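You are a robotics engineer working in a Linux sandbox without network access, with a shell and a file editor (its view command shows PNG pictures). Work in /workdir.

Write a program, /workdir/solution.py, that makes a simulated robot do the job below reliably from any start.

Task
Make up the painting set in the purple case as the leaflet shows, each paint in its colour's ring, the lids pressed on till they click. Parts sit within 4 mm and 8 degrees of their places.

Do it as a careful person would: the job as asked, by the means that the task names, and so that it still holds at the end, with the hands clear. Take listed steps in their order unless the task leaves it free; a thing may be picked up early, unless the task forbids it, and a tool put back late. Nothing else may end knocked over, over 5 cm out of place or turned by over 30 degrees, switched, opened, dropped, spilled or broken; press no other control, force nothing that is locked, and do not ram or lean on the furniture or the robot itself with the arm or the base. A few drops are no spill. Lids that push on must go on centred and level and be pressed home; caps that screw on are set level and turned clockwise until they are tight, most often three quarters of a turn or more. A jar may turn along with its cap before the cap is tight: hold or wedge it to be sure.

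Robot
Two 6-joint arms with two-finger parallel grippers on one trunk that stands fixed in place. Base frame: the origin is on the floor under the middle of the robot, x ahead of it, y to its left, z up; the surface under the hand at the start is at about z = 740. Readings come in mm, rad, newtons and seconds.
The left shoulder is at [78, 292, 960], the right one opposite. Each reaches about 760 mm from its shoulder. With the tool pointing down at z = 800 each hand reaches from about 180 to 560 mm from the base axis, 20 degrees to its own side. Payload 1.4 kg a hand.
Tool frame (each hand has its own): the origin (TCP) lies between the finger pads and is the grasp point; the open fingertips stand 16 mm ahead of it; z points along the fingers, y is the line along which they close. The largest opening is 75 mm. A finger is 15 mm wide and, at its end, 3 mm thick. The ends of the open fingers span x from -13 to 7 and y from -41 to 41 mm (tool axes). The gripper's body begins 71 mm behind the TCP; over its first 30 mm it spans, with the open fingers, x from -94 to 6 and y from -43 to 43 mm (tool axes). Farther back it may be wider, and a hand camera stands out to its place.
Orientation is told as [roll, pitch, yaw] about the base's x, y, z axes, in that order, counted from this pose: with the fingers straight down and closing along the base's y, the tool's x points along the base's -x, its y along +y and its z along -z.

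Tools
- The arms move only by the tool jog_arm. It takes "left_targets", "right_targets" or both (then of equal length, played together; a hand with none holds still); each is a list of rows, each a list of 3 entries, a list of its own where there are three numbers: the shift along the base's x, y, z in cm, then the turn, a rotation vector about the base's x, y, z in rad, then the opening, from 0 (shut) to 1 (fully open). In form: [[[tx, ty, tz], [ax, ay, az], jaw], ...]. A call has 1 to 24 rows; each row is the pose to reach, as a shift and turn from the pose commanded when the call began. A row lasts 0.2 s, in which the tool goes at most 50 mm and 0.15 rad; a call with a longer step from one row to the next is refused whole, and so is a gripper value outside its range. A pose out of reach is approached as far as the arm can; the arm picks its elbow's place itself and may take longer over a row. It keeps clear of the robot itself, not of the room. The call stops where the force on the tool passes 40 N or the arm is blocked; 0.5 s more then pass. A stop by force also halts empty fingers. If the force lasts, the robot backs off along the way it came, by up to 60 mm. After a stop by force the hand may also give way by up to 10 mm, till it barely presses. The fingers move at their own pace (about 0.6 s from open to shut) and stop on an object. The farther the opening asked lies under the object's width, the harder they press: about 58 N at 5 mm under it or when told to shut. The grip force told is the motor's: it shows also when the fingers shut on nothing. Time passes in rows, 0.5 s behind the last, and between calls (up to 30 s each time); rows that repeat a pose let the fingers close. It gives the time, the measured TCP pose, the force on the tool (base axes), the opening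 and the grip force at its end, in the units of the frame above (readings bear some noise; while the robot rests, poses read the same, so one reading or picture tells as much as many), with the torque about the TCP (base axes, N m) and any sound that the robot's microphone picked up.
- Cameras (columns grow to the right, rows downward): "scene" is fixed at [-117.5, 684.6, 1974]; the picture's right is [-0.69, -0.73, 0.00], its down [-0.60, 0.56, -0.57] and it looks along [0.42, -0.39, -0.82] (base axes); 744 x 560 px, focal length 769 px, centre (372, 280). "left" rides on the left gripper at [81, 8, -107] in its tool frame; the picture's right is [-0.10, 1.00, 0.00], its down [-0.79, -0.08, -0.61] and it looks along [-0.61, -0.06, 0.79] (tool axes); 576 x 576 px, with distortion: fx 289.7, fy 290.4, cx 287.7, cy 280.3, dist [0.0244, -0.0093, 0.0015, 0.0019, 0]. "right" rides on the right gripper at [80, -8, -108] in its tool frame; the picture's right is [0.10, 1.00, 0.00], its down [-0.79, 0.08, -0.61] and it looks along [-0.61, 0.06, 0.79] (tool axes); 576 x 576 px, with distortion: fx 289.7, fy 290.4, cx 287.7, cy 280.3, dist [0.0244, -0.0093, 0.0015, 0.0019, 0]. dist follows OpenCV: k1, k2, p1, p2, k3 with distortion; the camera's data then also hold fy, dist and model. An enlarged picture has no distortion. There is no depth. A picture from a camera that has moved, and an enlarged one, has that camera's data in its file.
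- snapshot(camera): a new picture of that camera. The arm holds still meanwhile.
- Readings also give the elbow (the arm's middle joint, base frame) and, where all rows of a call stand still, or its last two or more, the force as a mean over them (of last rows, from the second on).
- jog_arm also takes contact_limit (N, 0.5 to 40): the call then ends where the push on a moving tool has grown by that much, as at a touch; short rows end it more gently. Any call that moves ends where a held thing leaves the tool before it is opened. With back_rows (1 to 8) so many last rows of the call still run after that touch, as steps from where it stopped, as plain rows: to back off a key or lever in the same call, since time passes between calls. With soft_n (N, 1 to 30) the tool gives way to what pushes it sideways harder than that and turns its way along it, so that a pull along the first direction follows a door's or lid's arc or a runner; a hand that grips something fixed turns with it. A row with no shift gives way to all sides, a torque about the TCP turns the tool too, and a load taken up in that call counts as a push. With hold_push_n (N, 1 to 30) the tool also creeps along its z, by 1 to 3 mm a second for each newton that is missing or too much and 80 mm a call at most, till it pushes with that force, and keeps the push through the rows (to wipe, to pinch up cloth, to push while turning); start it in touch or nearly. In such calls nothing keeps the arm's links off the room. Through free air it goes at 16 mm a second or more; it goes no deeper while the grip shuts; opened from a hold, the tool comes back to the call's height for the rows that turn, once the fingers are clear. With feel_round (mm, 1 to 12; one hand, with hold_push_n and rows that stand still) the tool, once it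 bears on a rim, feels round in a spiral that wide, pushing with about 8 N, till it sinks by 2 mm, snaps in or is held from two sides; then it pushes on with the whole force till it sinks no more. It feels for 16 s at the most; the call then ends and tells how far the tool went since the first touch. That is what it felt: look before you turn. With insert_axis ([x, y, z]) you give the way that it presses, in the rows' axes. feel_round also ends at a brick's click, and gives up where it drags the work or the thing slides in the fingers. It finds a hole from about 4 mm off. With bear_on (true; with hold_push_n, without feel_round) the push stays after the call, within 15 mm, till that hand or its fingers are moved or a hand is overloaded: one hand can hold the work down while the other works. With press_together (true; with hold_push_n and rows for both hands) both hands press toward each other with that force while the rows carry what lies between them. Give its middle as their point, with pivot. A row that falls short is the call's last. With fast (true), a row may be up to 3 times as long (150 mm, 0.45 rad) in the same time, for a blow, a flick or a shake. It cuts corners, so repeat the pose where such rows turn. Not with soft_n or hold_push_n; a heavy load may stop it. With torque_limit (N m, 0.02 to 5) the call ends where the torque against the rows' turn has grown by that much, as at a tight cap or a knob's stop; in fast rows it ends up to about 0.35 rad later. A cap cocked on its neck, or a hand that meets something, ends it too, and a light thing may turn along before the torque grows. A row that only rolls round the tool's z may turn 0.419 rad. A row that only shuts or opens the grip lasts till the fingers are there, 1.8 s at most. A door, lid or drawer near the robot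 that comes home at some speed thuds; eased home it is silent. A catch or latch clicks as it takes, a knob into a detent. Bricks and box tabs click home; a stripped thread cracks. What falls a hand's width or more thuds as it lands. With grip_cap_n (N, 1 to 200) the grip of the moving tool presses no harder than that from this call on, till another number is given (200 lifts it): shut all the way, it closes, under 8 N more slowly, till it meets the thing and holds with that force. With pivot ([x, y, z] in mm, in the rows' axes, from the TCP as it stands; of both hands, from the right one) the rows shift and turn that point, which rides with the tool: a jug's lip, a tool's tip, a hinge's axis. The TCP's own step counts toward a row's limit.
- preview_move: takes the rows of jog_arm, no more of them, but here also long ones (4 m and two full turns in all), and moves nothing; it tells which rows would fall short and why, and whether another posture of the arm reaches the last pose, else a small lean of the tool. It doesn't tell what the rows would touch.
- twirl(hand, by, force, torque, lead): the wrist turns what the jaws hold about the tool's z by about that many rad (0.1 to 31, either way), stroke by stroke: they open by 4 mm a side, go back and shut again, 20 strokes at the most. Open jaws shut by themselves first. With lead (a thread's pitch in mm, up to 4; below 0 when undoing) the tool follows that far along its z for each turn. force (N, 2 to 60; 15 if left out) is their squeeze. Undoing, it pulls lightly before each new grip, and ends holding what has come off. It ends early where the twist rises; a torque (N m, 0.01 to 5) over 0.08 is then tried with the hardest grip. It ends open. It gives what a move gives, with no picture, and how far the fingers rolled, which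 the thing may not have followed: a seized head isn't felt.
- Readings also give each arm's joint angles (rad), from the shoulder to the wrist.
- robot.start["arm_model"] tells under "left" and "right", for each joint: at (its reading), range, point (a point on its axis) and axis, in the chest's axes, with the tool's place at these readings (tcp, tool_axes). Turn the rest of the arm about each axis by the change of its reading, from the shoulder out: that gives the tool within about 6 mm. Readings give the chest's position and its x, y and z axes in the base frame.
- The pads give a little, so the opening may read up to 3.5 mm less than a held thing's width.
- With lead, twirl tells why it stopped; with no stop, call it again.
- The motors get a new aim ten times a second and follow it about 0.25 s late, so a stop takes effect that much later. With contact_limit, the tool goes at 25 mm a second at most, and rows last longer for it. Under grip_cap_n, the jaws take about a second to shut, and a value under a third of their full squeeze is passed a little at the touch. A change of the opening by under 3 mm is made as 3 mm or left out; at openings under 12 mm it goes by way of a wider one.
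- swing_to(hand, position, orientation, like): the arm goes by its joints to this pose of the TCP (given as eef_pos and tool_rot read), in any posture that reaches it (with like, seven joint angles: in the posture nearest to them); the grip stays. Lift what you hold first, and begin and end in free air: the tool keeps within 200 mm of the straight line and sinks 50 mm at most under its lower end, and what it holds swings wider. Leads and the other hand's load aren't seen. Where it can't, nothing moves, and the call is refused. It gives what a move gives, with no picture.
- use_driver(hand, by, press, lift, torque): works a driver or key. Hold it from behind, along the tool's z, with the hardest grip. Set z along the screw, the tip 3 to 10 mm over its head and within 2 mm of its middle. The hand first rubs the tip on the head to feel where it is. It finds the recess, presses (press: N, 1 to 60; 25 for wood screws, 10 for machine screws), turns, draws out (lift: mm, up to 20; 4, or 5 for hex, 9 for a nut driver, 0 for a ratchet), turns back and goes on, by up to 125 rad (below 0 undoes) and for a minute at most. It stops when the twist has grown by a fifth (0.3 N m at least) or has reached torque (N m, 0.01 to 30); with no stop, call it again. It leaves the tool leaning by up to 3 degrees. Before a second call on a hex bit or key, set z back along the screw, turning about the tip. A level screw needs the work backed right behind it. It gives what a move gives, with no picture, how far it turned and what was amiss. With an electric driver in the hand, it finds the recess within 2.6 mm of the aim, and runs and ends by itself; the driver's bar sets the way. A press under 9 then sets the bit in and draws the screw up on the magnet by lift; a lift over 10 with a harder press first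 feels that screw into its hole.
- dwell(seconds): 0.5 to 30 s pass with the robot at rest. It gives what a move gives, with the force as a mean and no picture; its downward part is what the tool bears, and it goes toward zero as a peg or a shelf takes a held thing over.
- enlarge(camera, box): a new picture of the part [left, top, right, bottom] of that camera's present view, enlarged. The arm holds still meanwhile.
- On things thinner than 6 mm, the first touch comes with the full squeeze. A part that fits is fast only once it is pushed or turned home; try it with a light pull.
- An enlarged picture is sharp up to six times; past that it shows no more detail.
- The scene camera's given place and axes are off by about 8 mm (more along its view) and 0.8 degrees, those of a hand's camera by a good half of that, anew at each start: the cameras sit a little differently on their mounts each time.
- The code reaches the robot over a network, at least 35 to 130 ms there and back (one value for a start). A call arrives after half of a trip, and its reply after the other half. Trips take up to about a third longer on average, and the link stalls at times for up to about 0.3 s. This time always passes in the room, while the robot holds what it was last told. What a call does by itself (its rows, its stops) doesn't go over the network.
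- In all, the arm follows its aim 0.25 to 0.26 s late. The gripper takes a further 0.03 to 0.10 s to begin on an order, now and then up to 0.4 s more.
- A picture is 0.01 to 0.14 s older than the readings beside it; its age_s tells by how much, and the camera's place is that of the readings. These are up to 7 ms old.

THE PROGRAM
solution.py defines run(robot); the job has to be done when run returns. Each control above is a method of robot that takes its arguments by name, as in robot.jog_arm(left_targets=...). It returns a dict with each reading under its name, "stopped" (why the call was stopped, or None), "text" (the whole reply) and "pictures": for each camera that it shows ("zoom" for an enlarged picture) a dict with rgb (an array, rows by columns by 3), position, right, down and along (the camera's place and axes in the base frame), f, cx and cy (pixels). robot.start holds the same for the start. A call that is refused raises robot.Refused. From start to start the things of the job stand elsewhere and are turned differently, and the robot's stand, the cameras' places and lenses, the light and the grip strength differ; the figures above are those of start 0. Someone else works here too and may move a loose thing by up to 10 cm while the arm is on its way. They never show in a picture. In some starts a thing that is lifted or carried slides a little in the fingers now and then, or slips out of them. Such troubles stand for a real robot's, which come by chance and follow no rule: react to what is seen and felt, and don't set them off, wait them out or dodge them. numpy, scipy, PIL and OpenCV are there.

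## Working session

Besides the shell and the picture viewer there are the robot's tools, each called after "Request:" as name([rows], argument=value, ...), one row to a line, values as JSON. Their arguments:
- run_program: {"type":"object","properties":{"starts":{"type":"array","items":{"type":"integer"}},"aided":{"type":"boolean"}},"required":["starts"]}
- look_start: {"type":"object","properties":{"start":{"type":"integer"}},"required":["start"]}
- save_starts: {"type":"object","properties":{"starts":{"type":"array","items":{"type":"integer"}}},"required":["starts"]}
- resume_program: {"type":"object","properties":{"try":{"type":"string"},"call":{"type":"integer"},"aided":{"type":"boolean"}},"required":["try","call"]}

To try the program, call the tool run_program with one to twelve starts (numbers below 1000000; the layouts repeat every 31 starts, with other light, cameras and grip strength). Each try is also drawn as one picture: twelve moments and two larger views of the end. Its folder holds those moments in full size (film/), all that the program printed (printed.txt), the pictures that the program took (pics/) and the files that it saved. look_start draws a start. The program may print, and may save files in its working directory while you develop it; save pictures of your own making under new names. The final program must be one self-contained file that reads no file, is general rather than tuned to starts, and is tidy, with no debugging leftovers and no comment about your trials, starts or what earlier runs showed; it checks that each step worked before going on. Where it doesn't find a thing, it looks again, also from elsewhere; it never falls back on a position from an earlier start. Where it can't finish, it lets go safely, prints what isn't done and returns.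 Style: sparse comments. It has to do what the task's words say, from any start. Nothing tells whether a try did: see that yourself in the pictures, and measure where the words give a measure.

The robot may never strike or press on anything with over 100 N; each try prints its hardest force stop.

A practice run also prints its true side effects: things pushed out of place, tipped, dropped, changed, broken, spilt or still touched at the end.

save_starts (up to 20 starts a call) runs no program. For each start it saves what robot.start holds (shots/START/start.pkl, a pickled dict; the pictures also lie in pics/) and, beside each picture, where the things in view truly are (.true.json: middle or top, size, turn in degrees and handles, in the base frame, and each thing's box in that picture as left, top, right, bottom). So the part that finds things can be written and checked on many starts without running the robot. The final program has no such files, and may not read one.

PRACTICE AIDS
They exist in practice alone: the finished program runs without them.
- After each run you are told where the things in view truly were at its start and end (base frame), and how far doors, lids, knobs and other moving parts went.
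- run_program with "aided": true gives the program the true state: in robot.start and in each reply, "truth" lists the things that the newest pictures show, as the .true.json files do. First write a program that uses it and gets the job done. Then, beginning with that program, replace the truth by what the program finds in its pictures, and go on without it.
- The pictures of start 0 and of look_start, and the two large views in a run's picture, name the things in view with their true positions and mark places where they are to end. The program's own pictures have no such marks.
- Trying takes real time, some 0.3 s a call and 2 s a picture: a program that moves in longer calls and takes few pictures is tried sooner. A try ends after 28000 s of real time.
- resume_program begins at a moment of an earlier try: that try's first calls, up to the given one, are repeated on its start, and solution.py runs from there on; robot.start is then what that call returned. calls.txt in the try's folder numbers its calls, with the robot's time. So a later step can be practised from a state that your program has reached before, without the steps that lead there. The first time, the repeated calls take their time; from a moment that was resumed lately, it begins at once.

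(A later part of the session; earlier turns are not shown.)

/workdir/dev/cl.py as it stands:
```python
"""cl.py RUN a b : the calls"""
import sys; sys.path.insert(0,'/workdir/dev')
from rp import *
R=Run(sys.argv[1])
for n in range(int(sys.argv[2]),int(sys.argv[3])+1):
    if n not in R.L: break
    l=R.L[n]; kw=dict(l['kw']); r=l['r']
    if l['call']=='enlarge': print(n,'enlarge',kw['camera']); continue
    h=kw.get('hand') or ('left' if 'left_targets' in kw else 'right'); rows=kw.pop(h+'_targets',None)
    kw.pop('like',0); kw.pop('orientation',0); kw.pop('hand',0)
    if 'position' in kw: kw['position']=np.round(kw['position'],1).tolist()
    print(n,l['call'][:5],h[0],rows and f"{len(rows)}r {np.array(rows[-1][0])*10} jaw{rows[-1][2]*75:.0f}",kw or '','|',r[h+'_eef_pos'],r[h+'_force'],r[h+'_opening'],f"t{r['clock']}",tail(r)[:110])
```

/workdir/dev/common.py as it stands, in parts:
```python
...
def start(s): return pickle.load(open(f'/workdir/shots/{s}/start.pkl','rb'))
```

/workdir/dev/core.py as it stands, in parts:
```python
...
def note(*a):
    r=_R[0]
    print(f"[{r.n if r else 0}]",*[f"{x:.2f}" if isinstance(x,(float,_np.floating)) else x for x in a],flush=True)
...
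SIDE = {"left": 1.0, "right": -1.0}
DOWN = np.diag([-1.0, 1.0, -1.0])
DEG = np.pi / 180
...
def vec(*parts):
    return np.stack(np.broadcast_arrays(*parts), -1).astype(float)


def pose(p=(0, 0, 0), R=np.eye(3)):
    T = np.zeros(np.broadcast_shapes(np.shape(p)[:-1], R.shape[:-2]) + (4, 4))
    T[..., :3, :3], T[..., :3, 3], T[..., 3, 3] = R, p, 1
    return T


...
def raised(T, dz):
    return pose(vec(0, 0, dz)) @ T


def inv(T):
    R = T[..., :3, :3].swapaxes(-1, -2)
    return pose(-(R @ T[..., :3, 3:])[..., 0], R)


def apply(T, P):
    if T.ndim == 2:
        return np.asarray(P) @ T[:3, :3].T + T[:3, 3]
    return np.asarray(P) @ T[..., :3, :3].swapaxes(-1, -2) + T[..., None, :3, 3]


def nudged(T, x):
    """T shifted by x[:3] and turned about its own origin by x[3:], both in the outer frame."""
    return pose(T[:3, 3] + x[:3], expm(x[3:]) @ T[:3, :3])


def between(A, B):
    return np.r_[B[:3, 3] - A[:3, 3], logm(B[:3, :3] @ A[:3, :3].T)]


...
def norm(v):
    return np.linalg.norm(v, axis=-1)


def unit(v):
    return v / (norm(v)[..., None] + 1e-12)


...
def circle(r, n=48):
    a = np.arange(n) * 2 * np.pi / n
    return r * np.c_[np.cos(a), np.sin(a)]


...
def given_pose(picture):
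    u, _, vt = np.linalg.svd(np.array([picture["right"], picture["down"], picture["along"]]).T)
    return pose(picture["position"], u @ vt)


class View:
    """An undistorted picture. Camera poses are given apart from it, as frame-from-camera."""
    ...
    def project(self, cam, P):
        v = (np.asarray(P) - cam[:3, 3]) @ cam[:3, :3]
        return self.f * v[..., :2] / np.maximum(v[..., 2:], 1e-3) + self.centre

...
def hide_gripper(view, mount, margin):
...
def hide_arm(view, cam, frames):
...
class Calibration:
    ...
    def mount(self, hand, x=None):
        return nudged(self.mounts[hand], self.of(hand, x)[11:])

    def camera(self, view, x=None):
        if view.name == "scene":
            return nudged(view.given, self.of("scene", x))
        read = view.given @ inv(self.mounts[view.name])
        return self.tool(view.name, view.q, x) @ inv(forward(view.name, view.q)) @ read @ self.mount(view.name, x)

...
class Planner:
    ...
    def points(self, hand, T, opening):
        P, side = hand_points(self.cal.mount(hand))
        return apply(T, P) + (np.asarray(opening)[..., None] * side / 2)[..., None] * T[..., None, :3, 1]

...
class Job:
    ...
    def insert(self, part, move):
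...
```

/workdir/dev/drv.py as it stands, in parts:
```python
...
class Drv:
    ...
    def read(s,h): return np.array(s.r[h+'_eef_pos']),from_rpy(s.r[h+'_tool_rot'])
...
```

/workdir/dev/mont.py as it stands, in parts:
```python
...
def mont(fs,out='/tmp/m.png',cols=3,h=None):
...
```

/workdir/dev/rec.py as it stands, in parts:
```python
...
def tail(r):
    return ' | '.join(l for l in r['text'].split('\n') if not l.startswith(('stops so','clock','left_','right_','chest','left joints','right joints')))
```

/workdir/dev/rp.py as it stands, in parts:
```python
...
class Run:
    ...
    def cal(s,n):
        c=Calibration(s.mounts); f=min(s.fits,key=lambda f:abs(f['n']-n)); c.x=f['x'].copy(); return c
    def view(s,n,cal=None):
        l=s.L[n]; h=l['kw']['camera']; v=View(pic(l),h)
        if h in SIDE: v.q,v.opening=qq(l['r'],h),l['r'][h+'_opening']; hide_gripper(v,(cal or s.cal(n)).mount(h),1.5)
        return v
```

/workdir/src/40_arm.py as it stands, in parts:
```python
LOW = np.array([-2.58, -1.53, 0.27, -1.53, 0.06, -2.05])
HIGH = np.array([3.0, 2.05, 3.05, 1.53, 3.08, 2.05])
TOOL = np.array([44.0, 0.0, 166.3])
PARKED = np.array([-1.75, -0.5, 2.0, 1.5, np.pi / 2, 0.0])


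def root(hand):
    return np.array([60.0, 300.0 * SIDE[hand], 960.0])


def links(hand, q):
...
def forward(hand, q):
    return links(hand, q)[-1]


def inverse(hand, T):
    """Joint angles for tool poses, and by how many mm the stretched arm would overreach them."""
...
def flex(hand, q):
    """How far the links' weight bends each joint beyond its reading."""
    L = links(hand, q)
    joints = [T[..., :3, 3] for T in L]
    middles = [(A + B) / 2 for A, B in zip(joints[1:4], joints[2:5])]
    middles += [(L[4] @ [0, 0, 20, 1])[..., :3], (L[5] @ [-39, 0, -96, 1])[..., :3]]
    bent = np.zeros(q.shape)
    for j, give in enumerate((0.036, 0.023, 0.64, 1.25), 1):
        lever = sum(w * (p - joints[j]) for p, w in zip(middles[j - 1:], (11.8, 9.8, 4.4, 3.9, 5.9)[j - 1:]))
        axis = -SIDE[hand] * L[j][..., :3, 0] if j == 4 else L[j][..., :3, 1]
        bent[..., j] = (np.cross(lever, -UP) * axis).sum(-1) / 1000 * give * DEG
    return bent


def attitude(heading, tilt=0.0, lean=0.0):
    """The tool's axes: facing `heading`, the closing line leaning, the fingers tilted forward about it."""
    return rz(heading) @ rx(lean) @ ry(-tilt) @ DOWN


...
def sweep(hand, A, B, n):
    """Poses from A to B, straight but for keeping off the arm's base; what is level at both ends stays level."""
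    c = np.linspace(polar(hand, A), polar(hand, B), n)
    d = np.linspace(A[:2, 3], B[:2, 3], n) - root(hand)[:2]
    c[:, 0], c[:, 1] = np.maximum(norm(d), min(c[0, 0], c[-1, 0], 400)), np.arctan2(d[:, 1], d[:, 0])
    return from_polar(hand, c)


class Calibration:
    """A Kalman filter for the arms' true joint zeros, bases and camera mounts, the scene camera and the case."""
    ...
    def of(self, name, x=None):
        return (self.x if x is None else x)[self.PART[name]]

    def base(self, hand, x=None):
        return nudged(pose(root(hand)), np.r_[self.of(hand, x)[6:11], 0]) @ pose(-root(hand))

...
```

View /tmp/m.png

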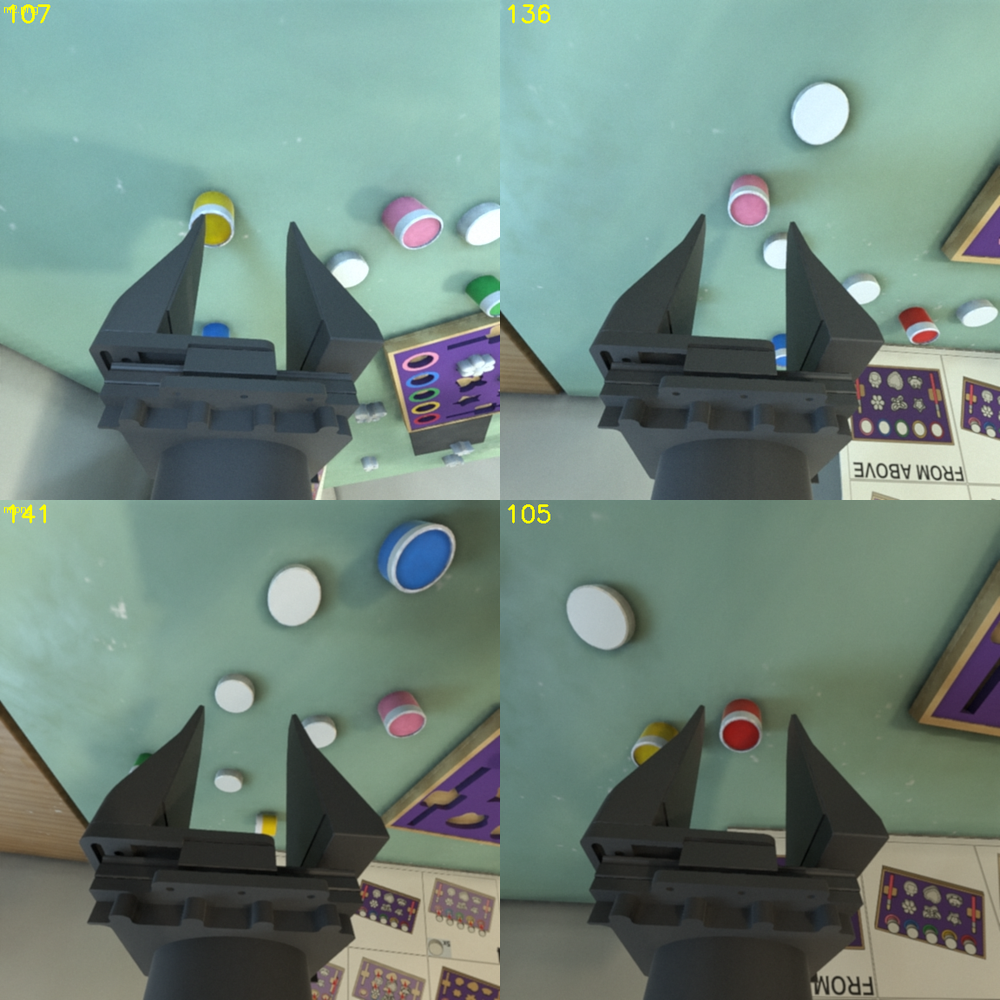

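```bash
cd /workdir && python3 - <<'E'
import sys; sys.path.insert(0,'/workdir/dev')
from rp import *
for name,ns,key in (('015_start12',(105,106,107,108,109,110),'yellow'),('015_start22',(140,141,142,143),'lid'),('015_start22',(104,105,106,107),'red')):
    R=Run(name)
    for n in ns:
        l=R.L[n]; print(name,n,l['call'],l['r'].get('clock'),l['r']['right_eef_pos'],[ (t['centre']) for t in l['r'].get('truth') or [] if key in t['name']], [k for k in l['r'] if not k.startswith(('left','right'))])
E
python3 dev/cl.py 015_start12 104 108; python3 dev/cl.py 015_start22 139 143
```

```text
015_start12 105 swing_to 218.4 [326.1, -307.5, 936.5] [[563.0, -438.0, 755.0]] ['stopped', 'text', 'clock', 'chest position', 'chest axes', 'truth', 'pictures']
015_start12 106 jog_arm 221.9 [558.7, -450.9, 821.7] [[563.0, -438.0, 755.0]] ['stopped', 'text', 'clock', 'chest position', 'chest axes', 'truth', 'pictures']
015_start12 107 enlarge None [558.7, -450.9, 821.7] [[563.0, -438.0, 755.0]] ['stopped', 'text', '1.01 times; it has an f, cx and cy of its own', 'truth', 'pictures']
015_start12 108 jog_arm 223.4 [552.4, -451.4, 816.7] [[563.0, -438.0, 755.0]] ['stopped', 'text', 'clock', 'chest position', 'chest axes', 'truth', 'pictures']
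015_start12 109 jog_arm 226.2 [358.6, -229.0, 820.6] [[563.0, -438.0, 755.0]] ['stopped', 'text', 'clock', 'chest position', 'chest axes', 'truth', 'pictures']
015_start12 110 enlarge None [358.6, -229.0, 820.6] [[563.0, -438.0, 755.0]] ['stopped', 'text', '1.01 times; it has an f, cx and cy of its own', 'truth', 'pictures']
015_start22 140 jog_arm 299.1 [267.7, -423.7, 821.7] [[269.0, -412.0, 746.0], [487.0, -449.0, 746.0]] ['stopped', 'text', 'clock', 'chest position', 'chest axes', 'stops so far', 'truth', 'pictures']
015_start22 141 enlarge None [267.7, -423.7, 821.7] [[269.0, -412.0, 746.0], [487.0, -449.0, 746.0], [354.0, -448.0, 746.0]] ['stopped', 'text', '1.01 times; it has an f, cx and cy of its own', 'truth', 'pictures']
015_start22 142 jog_arm 301.3 [263.7, -422.5, 819.7] [[269.0, -412.0, 746.0], [487.0, -449.0, 746.0], [354.0, -448.0, 746.0]] ['stopped', 'text', 'clock', 'chest position', 'chest axes', 'stops so far', 'truth', 'pictures']
015_start22 143 preview_move None [263.7, -422.5, 819.7] [[269.0, -412.0, 746.0], [487.0, -449.0, 746.0], [354.0, -448.0, 746.0]] ['stopped', 'text', 'truth', 'pictures']
015_start22 104 jog_arm 224.0 [540.3, -360.0, 816.1] [[549.0, -357.0, 755.0]] ['stopped', 'text', 'clock', 'chest position', 'chest axes', 'truth', 'pictures']
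015_start22 105 enlarge None [540.3, -360.0, 816.1] [[549.0, -357.0, 755.0]] ['stopped', 'text', '1.01 times; it has an f, cx and cy of its own', 'truth', 'pictures']
015_start22 106 jog_arm 227.0 [567.2, -362.8, 823.4] [[549.0, -357.0, 755.0]] ['stopped', 'text', 'clock', 'chest position', 'chest axes', 'truth', 'pictures']
015_start22 107 enlarge None [567.2, -362.8, 823.4] [[549.0, -357.0, 755.0]] ['stopped', 'text', '1.01 times; it has an f, cx and cy of its own', 'truth', 'pictures']
104 swing l None {'position': [37.9, 421.9, 1024.8]} | [38.3, 422.4, 1023.1] [1.0, 1.1, -0.9] 74.4 t216.6 
105 swing r None {'position': [325.4, -306.6, 934.3]} | [326.1, -307.5, 936.5] [1.2, 0.7, 1.9] 75.0 t218.4 
106 jog_a r 14r [ 227.9 -147.1 -116.5] jaw50  | [558.7, -450.9, 821.7] [-1.0, 1.0, -0.2] 49.9 t221.9 
107 enlarge right
108 jog_a r 1r [0. 0. 0.] jaw75  | [552.4, -451.4, 816.7] [-5.7, 1.3, 0.6] 75.0 t223.4 
139 jog_a r 1r [0. 0. 0.] jaw75  | [559.1, -431.3, 770.7] [9.5, -1.8, -1.5] 74.7 t294.7 
140 jog_a r 15r [-294.8    9.5   48.5] jaw50  | [267.7, -423.7, 821.7] [3.1, -1.2, 0.6] 50.0 t299.1 
141 enlarge right
142 jog_a r 1r [0. 0. 0.] jaw75  | [263.7, -422.5, 819.7] [1.2, 0.3, -0.9] 75.1 t301.3 Traceback (most recent call last):
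  File "/workdir/dev/cl.py", line 12, in <module>
    print(n,l['call'][:5],h[0],rows and f"{len(rows)}r {np.array(rows[-1][0])*10} jaw{rows[-1][2]*75:.0f}",kw or '','|',r[h+'_eef_pos'],r[h+'_force'],r[h+'_opening'],f"t{r['clock']}",tail(r)[:110])
                                                                                                                                                                          ~^^^^^^^^^
KeyError: 'clock'
```

```bash
cd /workdir && python3 - <<'E'
import sys; sys.path.insert(0,'/workdir/dev')
from rp import *
ims=[]
for name,n in (('015_start12',107),('015_start22',141),('015_start22',105)):
    R=Run(name); cal=R.cal(n); v=R.view(n,cal); cam=cal.camera(v); im=v.rgb.copy()
    for t in R.L[n]['r']['truth']:
        u=v.project(cam,np.array(t['centre'])); print(n,t['name'],t['centre'],u,t.get('box'))
        cv2.circle(im,tuple(u.clip(-999,999).astype(int)),5,(255,0,0),-1)
    ims.append(im)
    rows=R.L[n-1]['kw']['right_targets']; print(np.array([r[0]+list(np.array(r[1])*5.73) for r in rows])[-7:]*10); print(R.L[n-1]['r']['right_joint angles'],R.L[n+1]['r']['right_joint angles'], tail(R.L[n-1]['r']))
mont(ims,cols=3,h=500)
E
```

```text
107 painting set case [369.0, -24.0, 749.0] [557.2 433.1] None
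107 chunky plaster star [366.0, 365.0, 752.0] [543.2 519.9] None
107 chunky plaster butterfly [528.0, 16.0, 749.0] [432.3 465.5] None
107 chunky plaster daisy [371.0, -91.0, 757.0] [565.5 414.7] None
107 chunky plaster frog [578.0, 350.0, 749.0] [431.3 527.5] None
107 chunky plaster heart [307.0, -25.0, 757.0] [621.8 429.6] None
107 chunky plaster paw [381.0, 490.0, 749.0] [531.4 534.3] None
107 red paint pot [571.0, -163.0, 755.0] [373.5 419.6] None
107 yellow paint pot [563.0, -438.0, 755.0] [275.7 220.5] None
107 green paint pot [363.0, -234.0, 755.0] [591.6 331.4] None
107 blue paint pot [638.0, -305.0, 755.0] [267.1 365.6] None
107 pink paint pot [432.0, -366.0, 755.0] [499.7 236.1] None
107 chunky paint brush [202.0, 290.0, 757.0] [657.9 500.3] None
107 chunky paint brush [246.0, 286.0, 757.0] [627.  502.9] None
107 paint pot lid [266.0, -297.0, 746.0] [764.3 221.9] None
107 paint pot lid [554.0, -98.0, 746.0] [397.8 433.2] None
[[ 133.1  -85.   -67.8   -4.6    5.4   31.9]
 [ 148.   -94.7  -75.4   -5.4    6.    36.1]
 [ 162.9 -104.3  -83.    -6.2    6.6   40.2]
 [ 190.4 -122.3  -97.1   -7.8    7.7   48.1]
 [ 212.7 -137.  -108.6   -9.3    8.6   54.6]
 [ 224.5 -144.8 -114.7  -10.2    9.    58.1]
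 [ 227.9 -147.1 -116.5  -10.4    9.1   59.1]]
[-0.22, 1.159, 0.0, 0.663, 1.229, 1.559, -1.187] [-0.222, 1.166, 0.0, 0.67, 1.243, 1.56, -1.189] 
141 painting set case [440.0, -61.0, 749.0] [608.8 384.6] None
141 chunky plaster star [423.0, 165.0, 752.0] [827.2 396. ] None
141 chunky plaster butterfly [438.0, -63.0, 757.0] [614.8 390.4] None
141 chunky plaster daisy [442.0, 6.0, 757.0] [673.6 397.7] None
141 chunky plaster frog [633.0, 120.0, 749.0] [620.7 464.8] None
141 chunky plaster heart [650.0, 365.0, 749.0] [758.2 479.5] None
141 red paint pot [364.0, -168.0, 763.0] [574.  339.9] None
141 yellow paint pot [571.0, -388.0, 755.0] [288.8 424.2] None
141 green paint pot [474.0, -550.0, 755.0] [143.6 369.3] None
141 blue paint pot [238.0, -350.0, 755.0] [417.3 156. ] None
141 pink paint pot [346.0, -301.0, 755.0] [425.6 302.9] None
141 chunky paint brush [268.0, 197.0, 757.0] [1154.5  291.7] None
141 chunky paint brush [312.0, 195.0, 757.0] [1044.5  332.4] None
141 paint pot lid [269.0, -412.0, 746.0] [300.9 190.6] None
141 paint pot lid [487.0, -449.0, 746.0] [242.1 376.7] None
141 paint pot lid [354.0, -448.0, 746.0] [243.9 285.5] None
[[ -94.3    3.    32.4    0.9   -1.3   -7.1]
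 [-128.6    4.4   35.1    1.3   -1.4   -9.9]
 [-167.6    5.9   38.2    1.7   -1.6  -13.4]
 [-210.8    7.4   41.6    2.1   -1.8  -17.7]
 [-254.8    8.6   45.2    2.5   -2.1  -22.8]
 [-284.8    9.3   47.7    2.7   -2.4  -26.8]
 [-294.8    9.5   48.5    2.7   -2.5  -28.3]]
[-0.442, 0.145, 0.0, 2.339, 0.555, 1.595, -0.44] [-0.449, 0.133, 0.0, 2.36, 0.541, 1.592, -0.442] 
105 painting set case [439.0, -61.0, 749.0] [929.   67.2] None
105 chunky plaster star [423.0, 165.0, 752.0] [1395.8   86.4] None
105 chunky plaster butterfly [438.0, -63.0, 757.0] [958.6  64.4] None
105 chunky plaster daisy [442.0, 6.0, 757.0] [1071.3   93.3] None
105 chunky plaster frog [633.0, 120.0, 749.0] [799.6 353.3] None
105 chunky plaster heart [650.0, 365.0, 749.0] [1000.2  382.2] None
105 red paint pot [549.0, -357.0, 755.0] [292.1 221.1] None
105 yellow paint pot [576.0, -422.0, 755.0] [192.6 248. ] None
105 green paint pot [474.0, -550.0, 755.0] [-121.7   23.9] None
105 blue paint pot [238.0, -350.0, 755.0] [ 11950700.5 -82845569.3] None
105 pink paint pot [346.0, -301.0, 755.0] [ 635.3 -572.9] None
105 chunky paint brush [268.0, 197.0, 757.0] [ 4050.3 -1080.2] None
105 chunky paint brush [312.0, 195.0, 757.0] [2634.7 -436.5] None
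105 paint pot lid [269.0, -412.0, 746.0] [  -48.9 -3525.2] None
105 paint pot lid [487.0, -449.0, 746.0] [127.5  85.6] None
105 paint pot lid [354.0, -448.0, 746.0] [   3.4 -576.4] None
[[ 111.7  -32.1  -56.3   -0.3    4.9   -1.4]
 [ 146.2  -42.2  -73.9   -0.4    6.4   -1.3]
 [ 174.3  -50.5  -88.6   -0.6    7.8   -1. ]
 [ 197.   -57.4 -100.5   -0.7    8.9   -0.7]
 [ 214.8  -62.8 -110.    -0.9    9.7   -0.4]
 [ 224.2  -65.7 -115.1   -1.    10.2   -0.2]
 [ 226.8  -66.5 -116.6   -1.    10.3   -0.2]]
[-0.11, 1.117, 0.0, 0.759, 1.187, 1.585, -0.106] [-0.044, 1.117, 0.0, 0.74, 1.199, 1.58, -1.087] 
```

View /tmp/m.png

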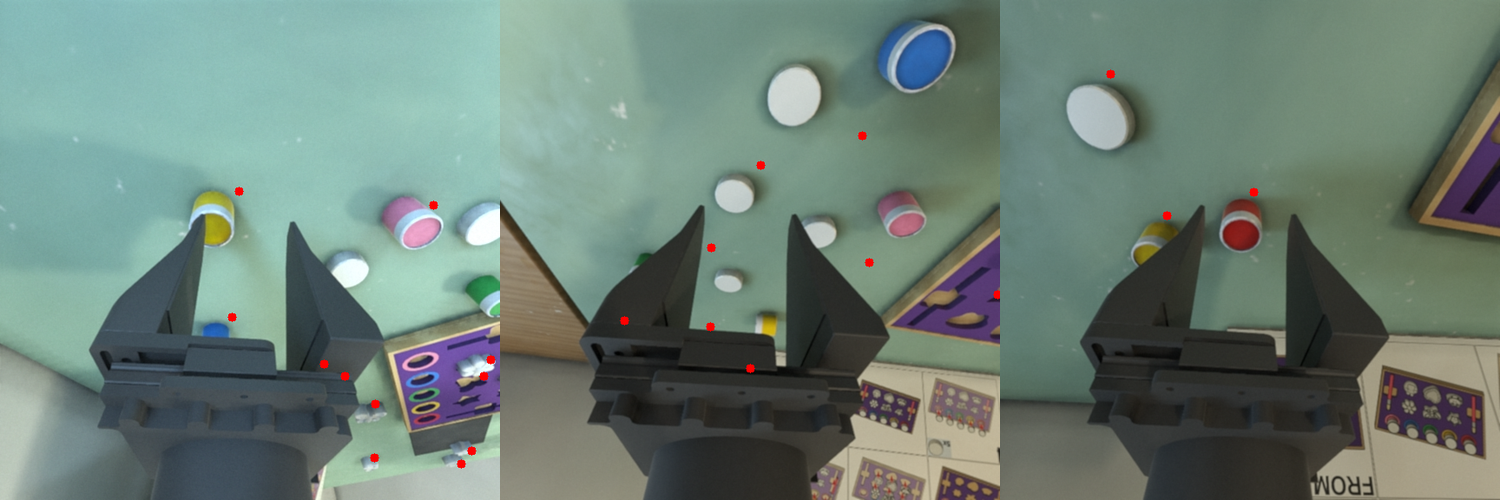

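```bash
cd /workdir && python3 - <<'E'
import sys; sys.path.insert(0,'/workdir/dev')
from rp import *
k=576/500
D={('015_start22',141):[((238,-350,759),(417,57)),((269,-412,749),(295,96)),((354,-448,749),(235,194)),((487,-449,748),(229,280)),((346,-301,755),(402,213)),((571,-388,755),(266,325))],
('015_start12',107):[((563,-438,755),(212,219)),((432,-366,755),(412,222)),((363,-234,755),(490,296)),((528,16,749),(370,413)),((578,350,749),(370,464)),((638,-305,757),(215,338))]}
for (name,n),pts in D.items():
    R=Run(name); cal=R.cal(n); v=R.view(n,cal); cam=cal.camera(v)
    P=np.array([p for p,_ in pts],float); u=np.array([q for _,q in pts])*k
    r=least_squares(lambda x:(v.project(nudged(cam,x),P)-u).ravel(),np.zeros(6),x_scale=[10,10,10,.02,.02,.02])
    T=cam@inv(cal.mount('right')); T2=nudged(cam,r.x)@inv(cal.mount('right')); d=between(T,T2)
    print(n,d[:3],d[3:]/DEG,r.fun, R.L[n]['r']['text'][:400]); print({k:v for k,v in R.L[n]['r']['pictures']['zoom'].items() if k!='rgb'}); print(R.L[n]['dt'],R.L[n-1]['dt'])
E
grep -n -E "^ *(13[89]|14[0-2])" runs/015_start22/calls.txt | cut -c1-200
```

```text
141 [ 35.6 -11.8  24.1] [-3.6 -5.6  0.2] [-0.4 -1.2  0.6  0.3  0.8  0.1 -0.2  0.9 -0.9  1.2  0.1 -1.1] 1.01 times; it has an f, cx and cy of its own
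{'position': array([ 179.7, -423.9,  922.5]), 'right': array([-0.1,  1. , -0.1]), 'down': array([0.7, 0.1, 0.7]), 'along': array([ 0.7,  0. , -0.7]), 'f': 292.6, 'cx': 289.7, 'cy': 281.7, 'age_s': 0.035}
1.6559057235717773 6.04347562789917
107 [-19.6  -3.7 -14.7] [ 0.6  3.1 -0.7] [ 1.4 -2.2 -3.2  0.4  2.8  0.2 -3.  -0.6  0.8 -0.7  0.9  3.1] 1.01 times; it has an f, cx and cy of its own
{'position': array([ 508.4, -521.5,  923.9]), 'right': array([-0.9,  0.5, -0.1]), 'down': array([0.3, 0.7, 0.6]), 'along': array([ 0.4,  0.5, -0.8]), 'f': 292.6, 'cx': 289.7, 'cy': 281.7, 'age_s': 0.033}
1.304767370223999 4.20676326751709
138:138 293.9 s jog_arm
139:139 294.7 s jog_arm
140:140 299.1 s jog_arm
141:141 299.2 s enlarge
142:142 301.3 s jog_arm
```

```bash
cd /workdir && cat > src/50_rig.py <<'E'


class Setback(Exception):
    """A step did not turn out as planned."""


class Rig:
    """Moves the arms and takes pictures in true, calibrated coordinates.

    The joints are soft: they stop short of their aim by LAG, and a force is made by aiming past the pose.
    Each joint is brought to a fine pose from one known side, from SLACK away."""
    LAG = np.array([2.8, 8.0, 3.0, 2.0, 3.5, 3.0]) / 1000
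    SLACK = np.array([14.0, 26.0, 18.0, 18.0, 14.0, 14.0]) / 1000
    CREEP = np.array([1, 0.6, 0.35, 0.17, 0.05, 0])
    GIVE = 1 / np.array([80.0, 75.0, 80.0, 10.0, 10.0, 10.0]) + FLEX

    def __init__(self, robot):
        self.robot, self.pictures = robot, robot.start["pictures"]
        self.take(robot.start)
        self.aim, self.jaw, self.parked = dict(self.read), dict.fromkeys(SIDE, 75.0), dict.fromkeys(SIDE, False)
        self.white = {name: View(picture).white for name, picture in self.pictures.items()}
        self.cal = Calibration({hand: inv(self.read[hand]) @ given_pose(self.pictures[hand]) for hand in SIDE})
        self.way, self.miss = np.ones(6), np.zeros(6)

    def take(self, state):
        self.state = state
        turns = {hand: Rotation.from_euler("xyz", state[hand + "_tool_rot"]).as_matrix() for hand in SIDE}
        self.read = {hand: pose(state[hand + "_eef_pos"], turns[hand] @ DOWN) for hand in SIDE}

    def q(self, hand):
        return np.delete(self.state[hand + "_joint angles"], 2)

    def opening(self, hand):
        return self.state[hand + "_opening"]

    def tool(self, hand):
        q = self.q(hand)
        return self.cal.tool(hand, q) @ inv(forward(hand, q)) @ self.read[hand]

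    def sent(self, hand):
        return inverse(hand, self.aim[hand])[0]

    def joints(self, hand, T, least=0.3):
        """Joint angles for tool poses, drawn in to keep `least` mm of reach in hand and kept off the trunk."""
        q, spare = self.cal.joints(hand, T)
        inward = unit((root(hand) - T[..., :3, 3]) * [1, 1, 0])
        shift = inward * (least - spare).clip(0)[..., None] + vec(crowding(forward(hand, q)), 0, 0)
        return self.cal.joints(hand, pose(shift) @ T)[0]

    def swing(self, hand, q):
        T = forward(hand, q)
        self.take(self.robot.swing_to(hand=hand, position=T[:3, 3].tolist(), like=np.insert(q, 2, 0).tolist(),
                                      orientation=Rotation.from_matrix(T[:3, :3] @ DOWN).as_euler("xyz").tolist()))
        self.aim[hand] = self.read[hand] if self.state["stopped"] else T

    def play(self, hand, rows, jaws=None, **options):
        """Goes through rows of joint angles."""
        jaws = np.broadcast_to(self.jaw[hand] if jaws is None else jaws, len(rows)).clip(0, 75)
        aims, last = [], self.aim[hand]
        for T, jaw in zip(forward(hand, np.clip(rows, LOW, HIGH)), jaws):
            x = between(last, T)
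            n = int(max(norm(x[:3]) / 49.5, norm(x[3:]) / 0.145)) + 1
            aims, last = aims + [(nudged(last, x * k / n), jaw) for k in range(1, n + 1)], T
        while aims:
            steps = [between(self.aim[hand], T) for T, _ in aims[:24]]
            steps = list(itertools.takewhile(lambda x: norm(x[3:]) < 2.4, steps))
            targets = [[(x[:3] / 10).tolist(), x[3:].tolist(), float(jaw / 75)] for x, (_, jaw) in zip(steps, aims)]
            self.take(self.robot.jog_arm(**{hand + "_targets": targets}, **options))
            (self.aim[hand], self.jaw[hand]), aims = aims[len(steps) - 1], aims[len(steps):]
            if self.state["stopped"]:
                self.aim[hand] = self.read[hand]
                raise Setback("the arm stopped: " + self.state["stopped"])
            if "out of reach" in self.state["text"]:
                note("OUT OF REACH", self.state["text"][-200:])  # dev
                self.swing(hand, self.q(hand).clip(LOW, HIGH))

    def route(self, hand, stations, step):
        """Rows from the present command through true tool poses, eased in and out at each."""
        rows, share = [self.sent(hand)], np.linspace(0, 1, 41)
        stations = [self.tool(hand)] + list(stations)
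        room = [np.clip(self.cal.joints(hand, T)[1], 0.3, 12) for T in stations]
        room[1:-1] = np.maximum(room[1:-1], min(room[0], room[-1]) + 2)
        for A, B, ends in zip(stations, stations[1:], zip(room, room[1:])):
            q = self.joints(hand, sweep(hand, A, B, len(share)), np.interp(share, (0, 1), ends))
            q = (q + (1 - share[:, None]) ** 2 * (rows[-1] - q[0])).clip(LOW, HIGH)
            dense = forward(hand, q)
            moves = np.array([between(S, T) for S, T in zip(dense, dense[1:])])
            cost = np.max([norm(moves[:, :3]) / step, norm(moves[:, 3:]) / 0.14, abs(np.diff(q, axis=0)).max(1) / 0.18], 0)
            cost = np.r_[0, np.cumsum(cost + 1e-6)]
            k = np.arange(int(cost[-1] + 2.2)) + 0.5
            marks = np.cumsum(np.minimum(np.minimum(k, k[::-1]) / 2.2, 1))
            rows += list(vec(*[np.interp(marks / marks[-1] * cost[-1], cost, c) for c in q.T]))
        return np.array(rows[1:])

    def move(self, hand, *stations, jaw=None, step=45.0, rest=0):
        rows = self.route(hand, stations, step)
        self.play(hand, np.r_[rows, np.tile(rows[-1], (rest, 1))], jaw)

    def arrive(self, hand, *stations, jaw=None, step=45.0):
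        """Creeps onto the last pose from the sides that a descent from there keeps, and notes what it misses."""
        q = self.joints(hand, raised(stations[-1], np.array([0, -10])))
        self.way = np.where(q[1] - q[0] < -0.002, -1, 1)
        rows = self.route(hand, stations, step)
        blend = np.linspace(0, 1, min(len(rows), 4) + 1)[1:, None]
        rows[-len(blend):] += blend * self.way * (self.LAG - self.SLACK)
        self.play(hand, np.r_[rows, q[0] + self.way * (self.LAG - self.SLACK * self.CREEP[:, None])], jaw)
        self.miss = between(self.tool(hand), self.cal.tool(hand, q[0])) * [0.7, 0.7, 0.7, 0, 0, 0]

    def descent(self, hand, T, top):
        """Rows that come straight down onto T from `top` mm above it, after `arrive`."""
        heights = np.r_[top + np.array([0, 0, -0.5, -1.5, -3]), np.linspace(top - 5, 2, max(int(top / 9), 1) + 1), 0.5, 0]
        fade = np.r_[1, self.CREEP, np.zeros(len(heights))][:len(heights), None]
        return self.joints(hand, raised(nudged(T, self.miss), heights)) + self.way * (self.LAG - self.SLACK * fade)

    def push(self, hand, q, point, force):
        """The change of aim that makes a point of the tool bear on things with this force, in N."""
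        lever = (forward(hand, q + 1e-4 * np.eye(6)) - forward(hand, q)) @ np.r_[point, 1] / 0.1
        return self.GIVE * (np.asarray(force) @ lever[:, :3].T)

    def grip(self, hand, jaw, **options):
        self.play(hand, [self.sent(hand)], jaw, **options)

    def look(self, name, box=None):
        height, width = self.pictures[name]["rgb"].shape[:2]
        reply = self.robot.enlarge(camera=name, box=[float(b) for b in (box or (0, 0, width, height))])
        view = View(reply["pictures"]["zoom"], name, self.white[name])
        self.white[name] = view.white
        if name != "scene":
            view.q, view.opening = self.q(name), self.opening(name)
            self.read[name] = view.given @ inv(self.cal.mounts[name])
            hide_gripper(view, self.cal.mount(name), 1.5)
        for hand in SIDE:
            if hand != name and (name == "scene" or not self.parked[hand]):
                hide_arm(view, self.cal.camera(view), self.cal.base(hand) @ np.array(links(hand, self.q(hand))))
        return view

    def look_at(self, name, points):
        """An enlarged picture that takes in these points."""
        p = self.pictures[name]
        cam = nudged(given_pose(p), self.cal.of("scene")) if name == "scene" else \
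            self.tool(name) @ self.cal.mount(name)
        v = apply(inv(cam), points)
        size = np.array(p["rgb"].shape[1::-1])
        u = (p["f"] * v[:, :2] / np.maximum(v[:, 2:], 1) + [p["cx"], p["cy"]]).clip(0, size)
        half = size / 2 * max((np.ptp(u, axis=0) / size).max(), 1 / 6)
        middle = ((u.max(0) + u.min(0)) / 2).clip(half, size - half)
        return self.look(name, [*(middle - half), *(middle + half)])
E
python3 - <<'E'
p='/workdir/src/40_arm.py'; s=open(p).read()
s=s.replace('''PARKED = np.array([-1.75, -0.5, 2.0, 1.5, np.pi / 2, 0.0])
''','''PARKED = np.array([-1.75, -0.5, 2.0, 1.5, np.pi / 2, 0.0])
FLEX = np.array([0.0, 0.036, 0.023, 0.64, 1.25, 0.0]) * DEG
''')
s=s.replace('''    for j, give in enumerate((0.036, 0.023, 0.64, 1.25), 1):
''','''    for j in range(1, 5):
''').replace("/ 1000 * give * DEG","/ 1000 * FLEX[j]")
s=s.replace('''def attitude(''','''def crowding(T):
    """By how many mm a read tool pose must go forward for the hand to clear the robot's own body."""
    P = apply(T, [[x, y, -67] for x in (-86, 0) for y in (-55, 55)] + [[80, 0, -108]])
    least = np.array([176, 176, 176, 176, 200]) - 2 * ((P[..., 2] - 900).clip(0) + (abs(P[..., 1]) - 500).clip(0))
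    return (least - P[..., 0]).max(-1).clip(0)


def attitude(''')
open(p,'w').write(s)
E
sed -n 1,40p dev/k3.py; python3 dev/k3.py 2>&1 | tail -30
```

```text
import sys; sys.path.insert(0,'/workdir/dev')
from rp import *
Ts=pickle.load(open('/tmp/keep.pkl','rb')); Ts=Ts[(abs(Ts[:,1,3])<400)&(Ts[:,2,3]<850)]
def marg(x,Ts):
    P=np.array([[x[0]+sx*x[1],sy*x[2],z] for sx in(-1,1) for sy in(-1,1) for z in (x[3],x[4])])
    body=apply(Ts,P)[...,0].min(1)-170
    c=apply(Ts,np.array([[80,0,-108.]]))[:,0]
    cam=np.maximum(c[:,0]-x[5],(c[:,2]-x[6])*4)
    return np.minimum(body,cam),body<cam
r=least_squares(lambda x:marg(x,Ts)[0],[-44,42,52,-60,-100,190,865],loss='soft_l1'); print(r.x)
m,b=marg(r.x,Ts); print(np.percentile(m,[0,5,25,50,75,95,100]))
for T,e,k in zip(Ts,m,b):
    if abs(e)>4: p=polar('right',T); print(T[:3,3],round((p[1]+p[3])/DEG),round(p[4]/DEG),round(e,1),k,apply(T,[80,0,-108]))
[ 211.5 -318.3  840. ] 103 19 -25.3 True [ 237.2 -426.1  916.1]
[219.    2.4 775. ] 55 0 4.6 True [172.7 -62.9 883. ]
[ 219.  -390.4  840. ] -78 40 -13.2 True [ 191.7 -262.6  871.3]
[229.5  52.6 765. ] 64 19 -7.2 False [180.3 -46.6 841.1]
[195.   79.5 840. ] -35 0 -6.4 True [129.6 125.7 948. ]
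[222.  49. 752.] 63 10 -9.4 False [178.  -38.1 844.5]
[225.  -62.1 752. ] 67 0 5.0 True [ 193.5 -135.7  860. ]
[235.5 108.  775. ] 143 27 -4.2 True [331.7  35.7 834.9]
[ 211.5 -190.9  840. ] 71 27 -19.9 True [ 172.  -304.6  899.9]
[180.  162.5 840. ] 14 10 -14.5 True [ 85.4 138.7 932.5]
[ 277.5 -239.5  775. ] 36 27 -7.6 False [ 179.9 -309.9  834.9]
[ 258.  -199.2  765. ] -35 10 -9.4 False [ 178.1 -143.3  857.5]
[ 210. -102.  840.] 140 10 -51.0 True [ 285.  -164.4  932.5]
[ 213.  -343.6  840. ] -5 0 38.6 True [ 133.3 -337.1  948. ]
[ 253.5 -228.3  775. ] 52 27 -8.9 False [ 178.6 -322.5  834.9]
[205.5 -85.6 840. ] 55 19 -21.6 True [ 142.1 -176.5  916.1]
[211.5 147.4 810. ] 33 19 -6.3 True [118.5  87.2 886.1]
[ 205.5 -131.4  840. ] 102 27 -27.2 True [ 230.  -249.2  899.9]
[ 211.5 -348.1  840. ] -89 27 -13.3 True [ 209.9 -227.8  899.9]
[ 277.5 -346.7  752. ] 36 27 -7.6 False [ 179.9 -417.   811.9]
[ 255.  -166.4  756. ] 110 0 4.2 True [ 282.6 -241.5  864. ]
[ 223.5 -218.9  790. ] -14 19 19.3 True [ 116.  -192.3  866.1]
[ 270.  -353.9  765. ] -1 10 -10.0 False [ 172.5 -352.1  857.5]
[ 207.  -391.8  840. ] 67 0 -13.1 True [ 175.8 -465.5  948. ]
[217.5 183.4 810. ] 28 27 -5.1 True [111.7 126.1 869.9]
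[ 321.  -215.5  790. ] -10 40 4.9 False [ 192.4 -192.4  821.3]
[181.5 102.3 840. ] -9 27 -27.0 True [ 62.7 121.2 899.9]
[187.5 -72.6 840. ] 17 19 -19.4 True [  81.6 -105.4  916.1]
[ 234.  -152.8  810. ] 150 10 -26.5 True [ 318.8 -201.   902.5]
[ 255.  -208.6  810. ] 131 0 -12.3 True [ 307.1 -269.2  918. ]
```

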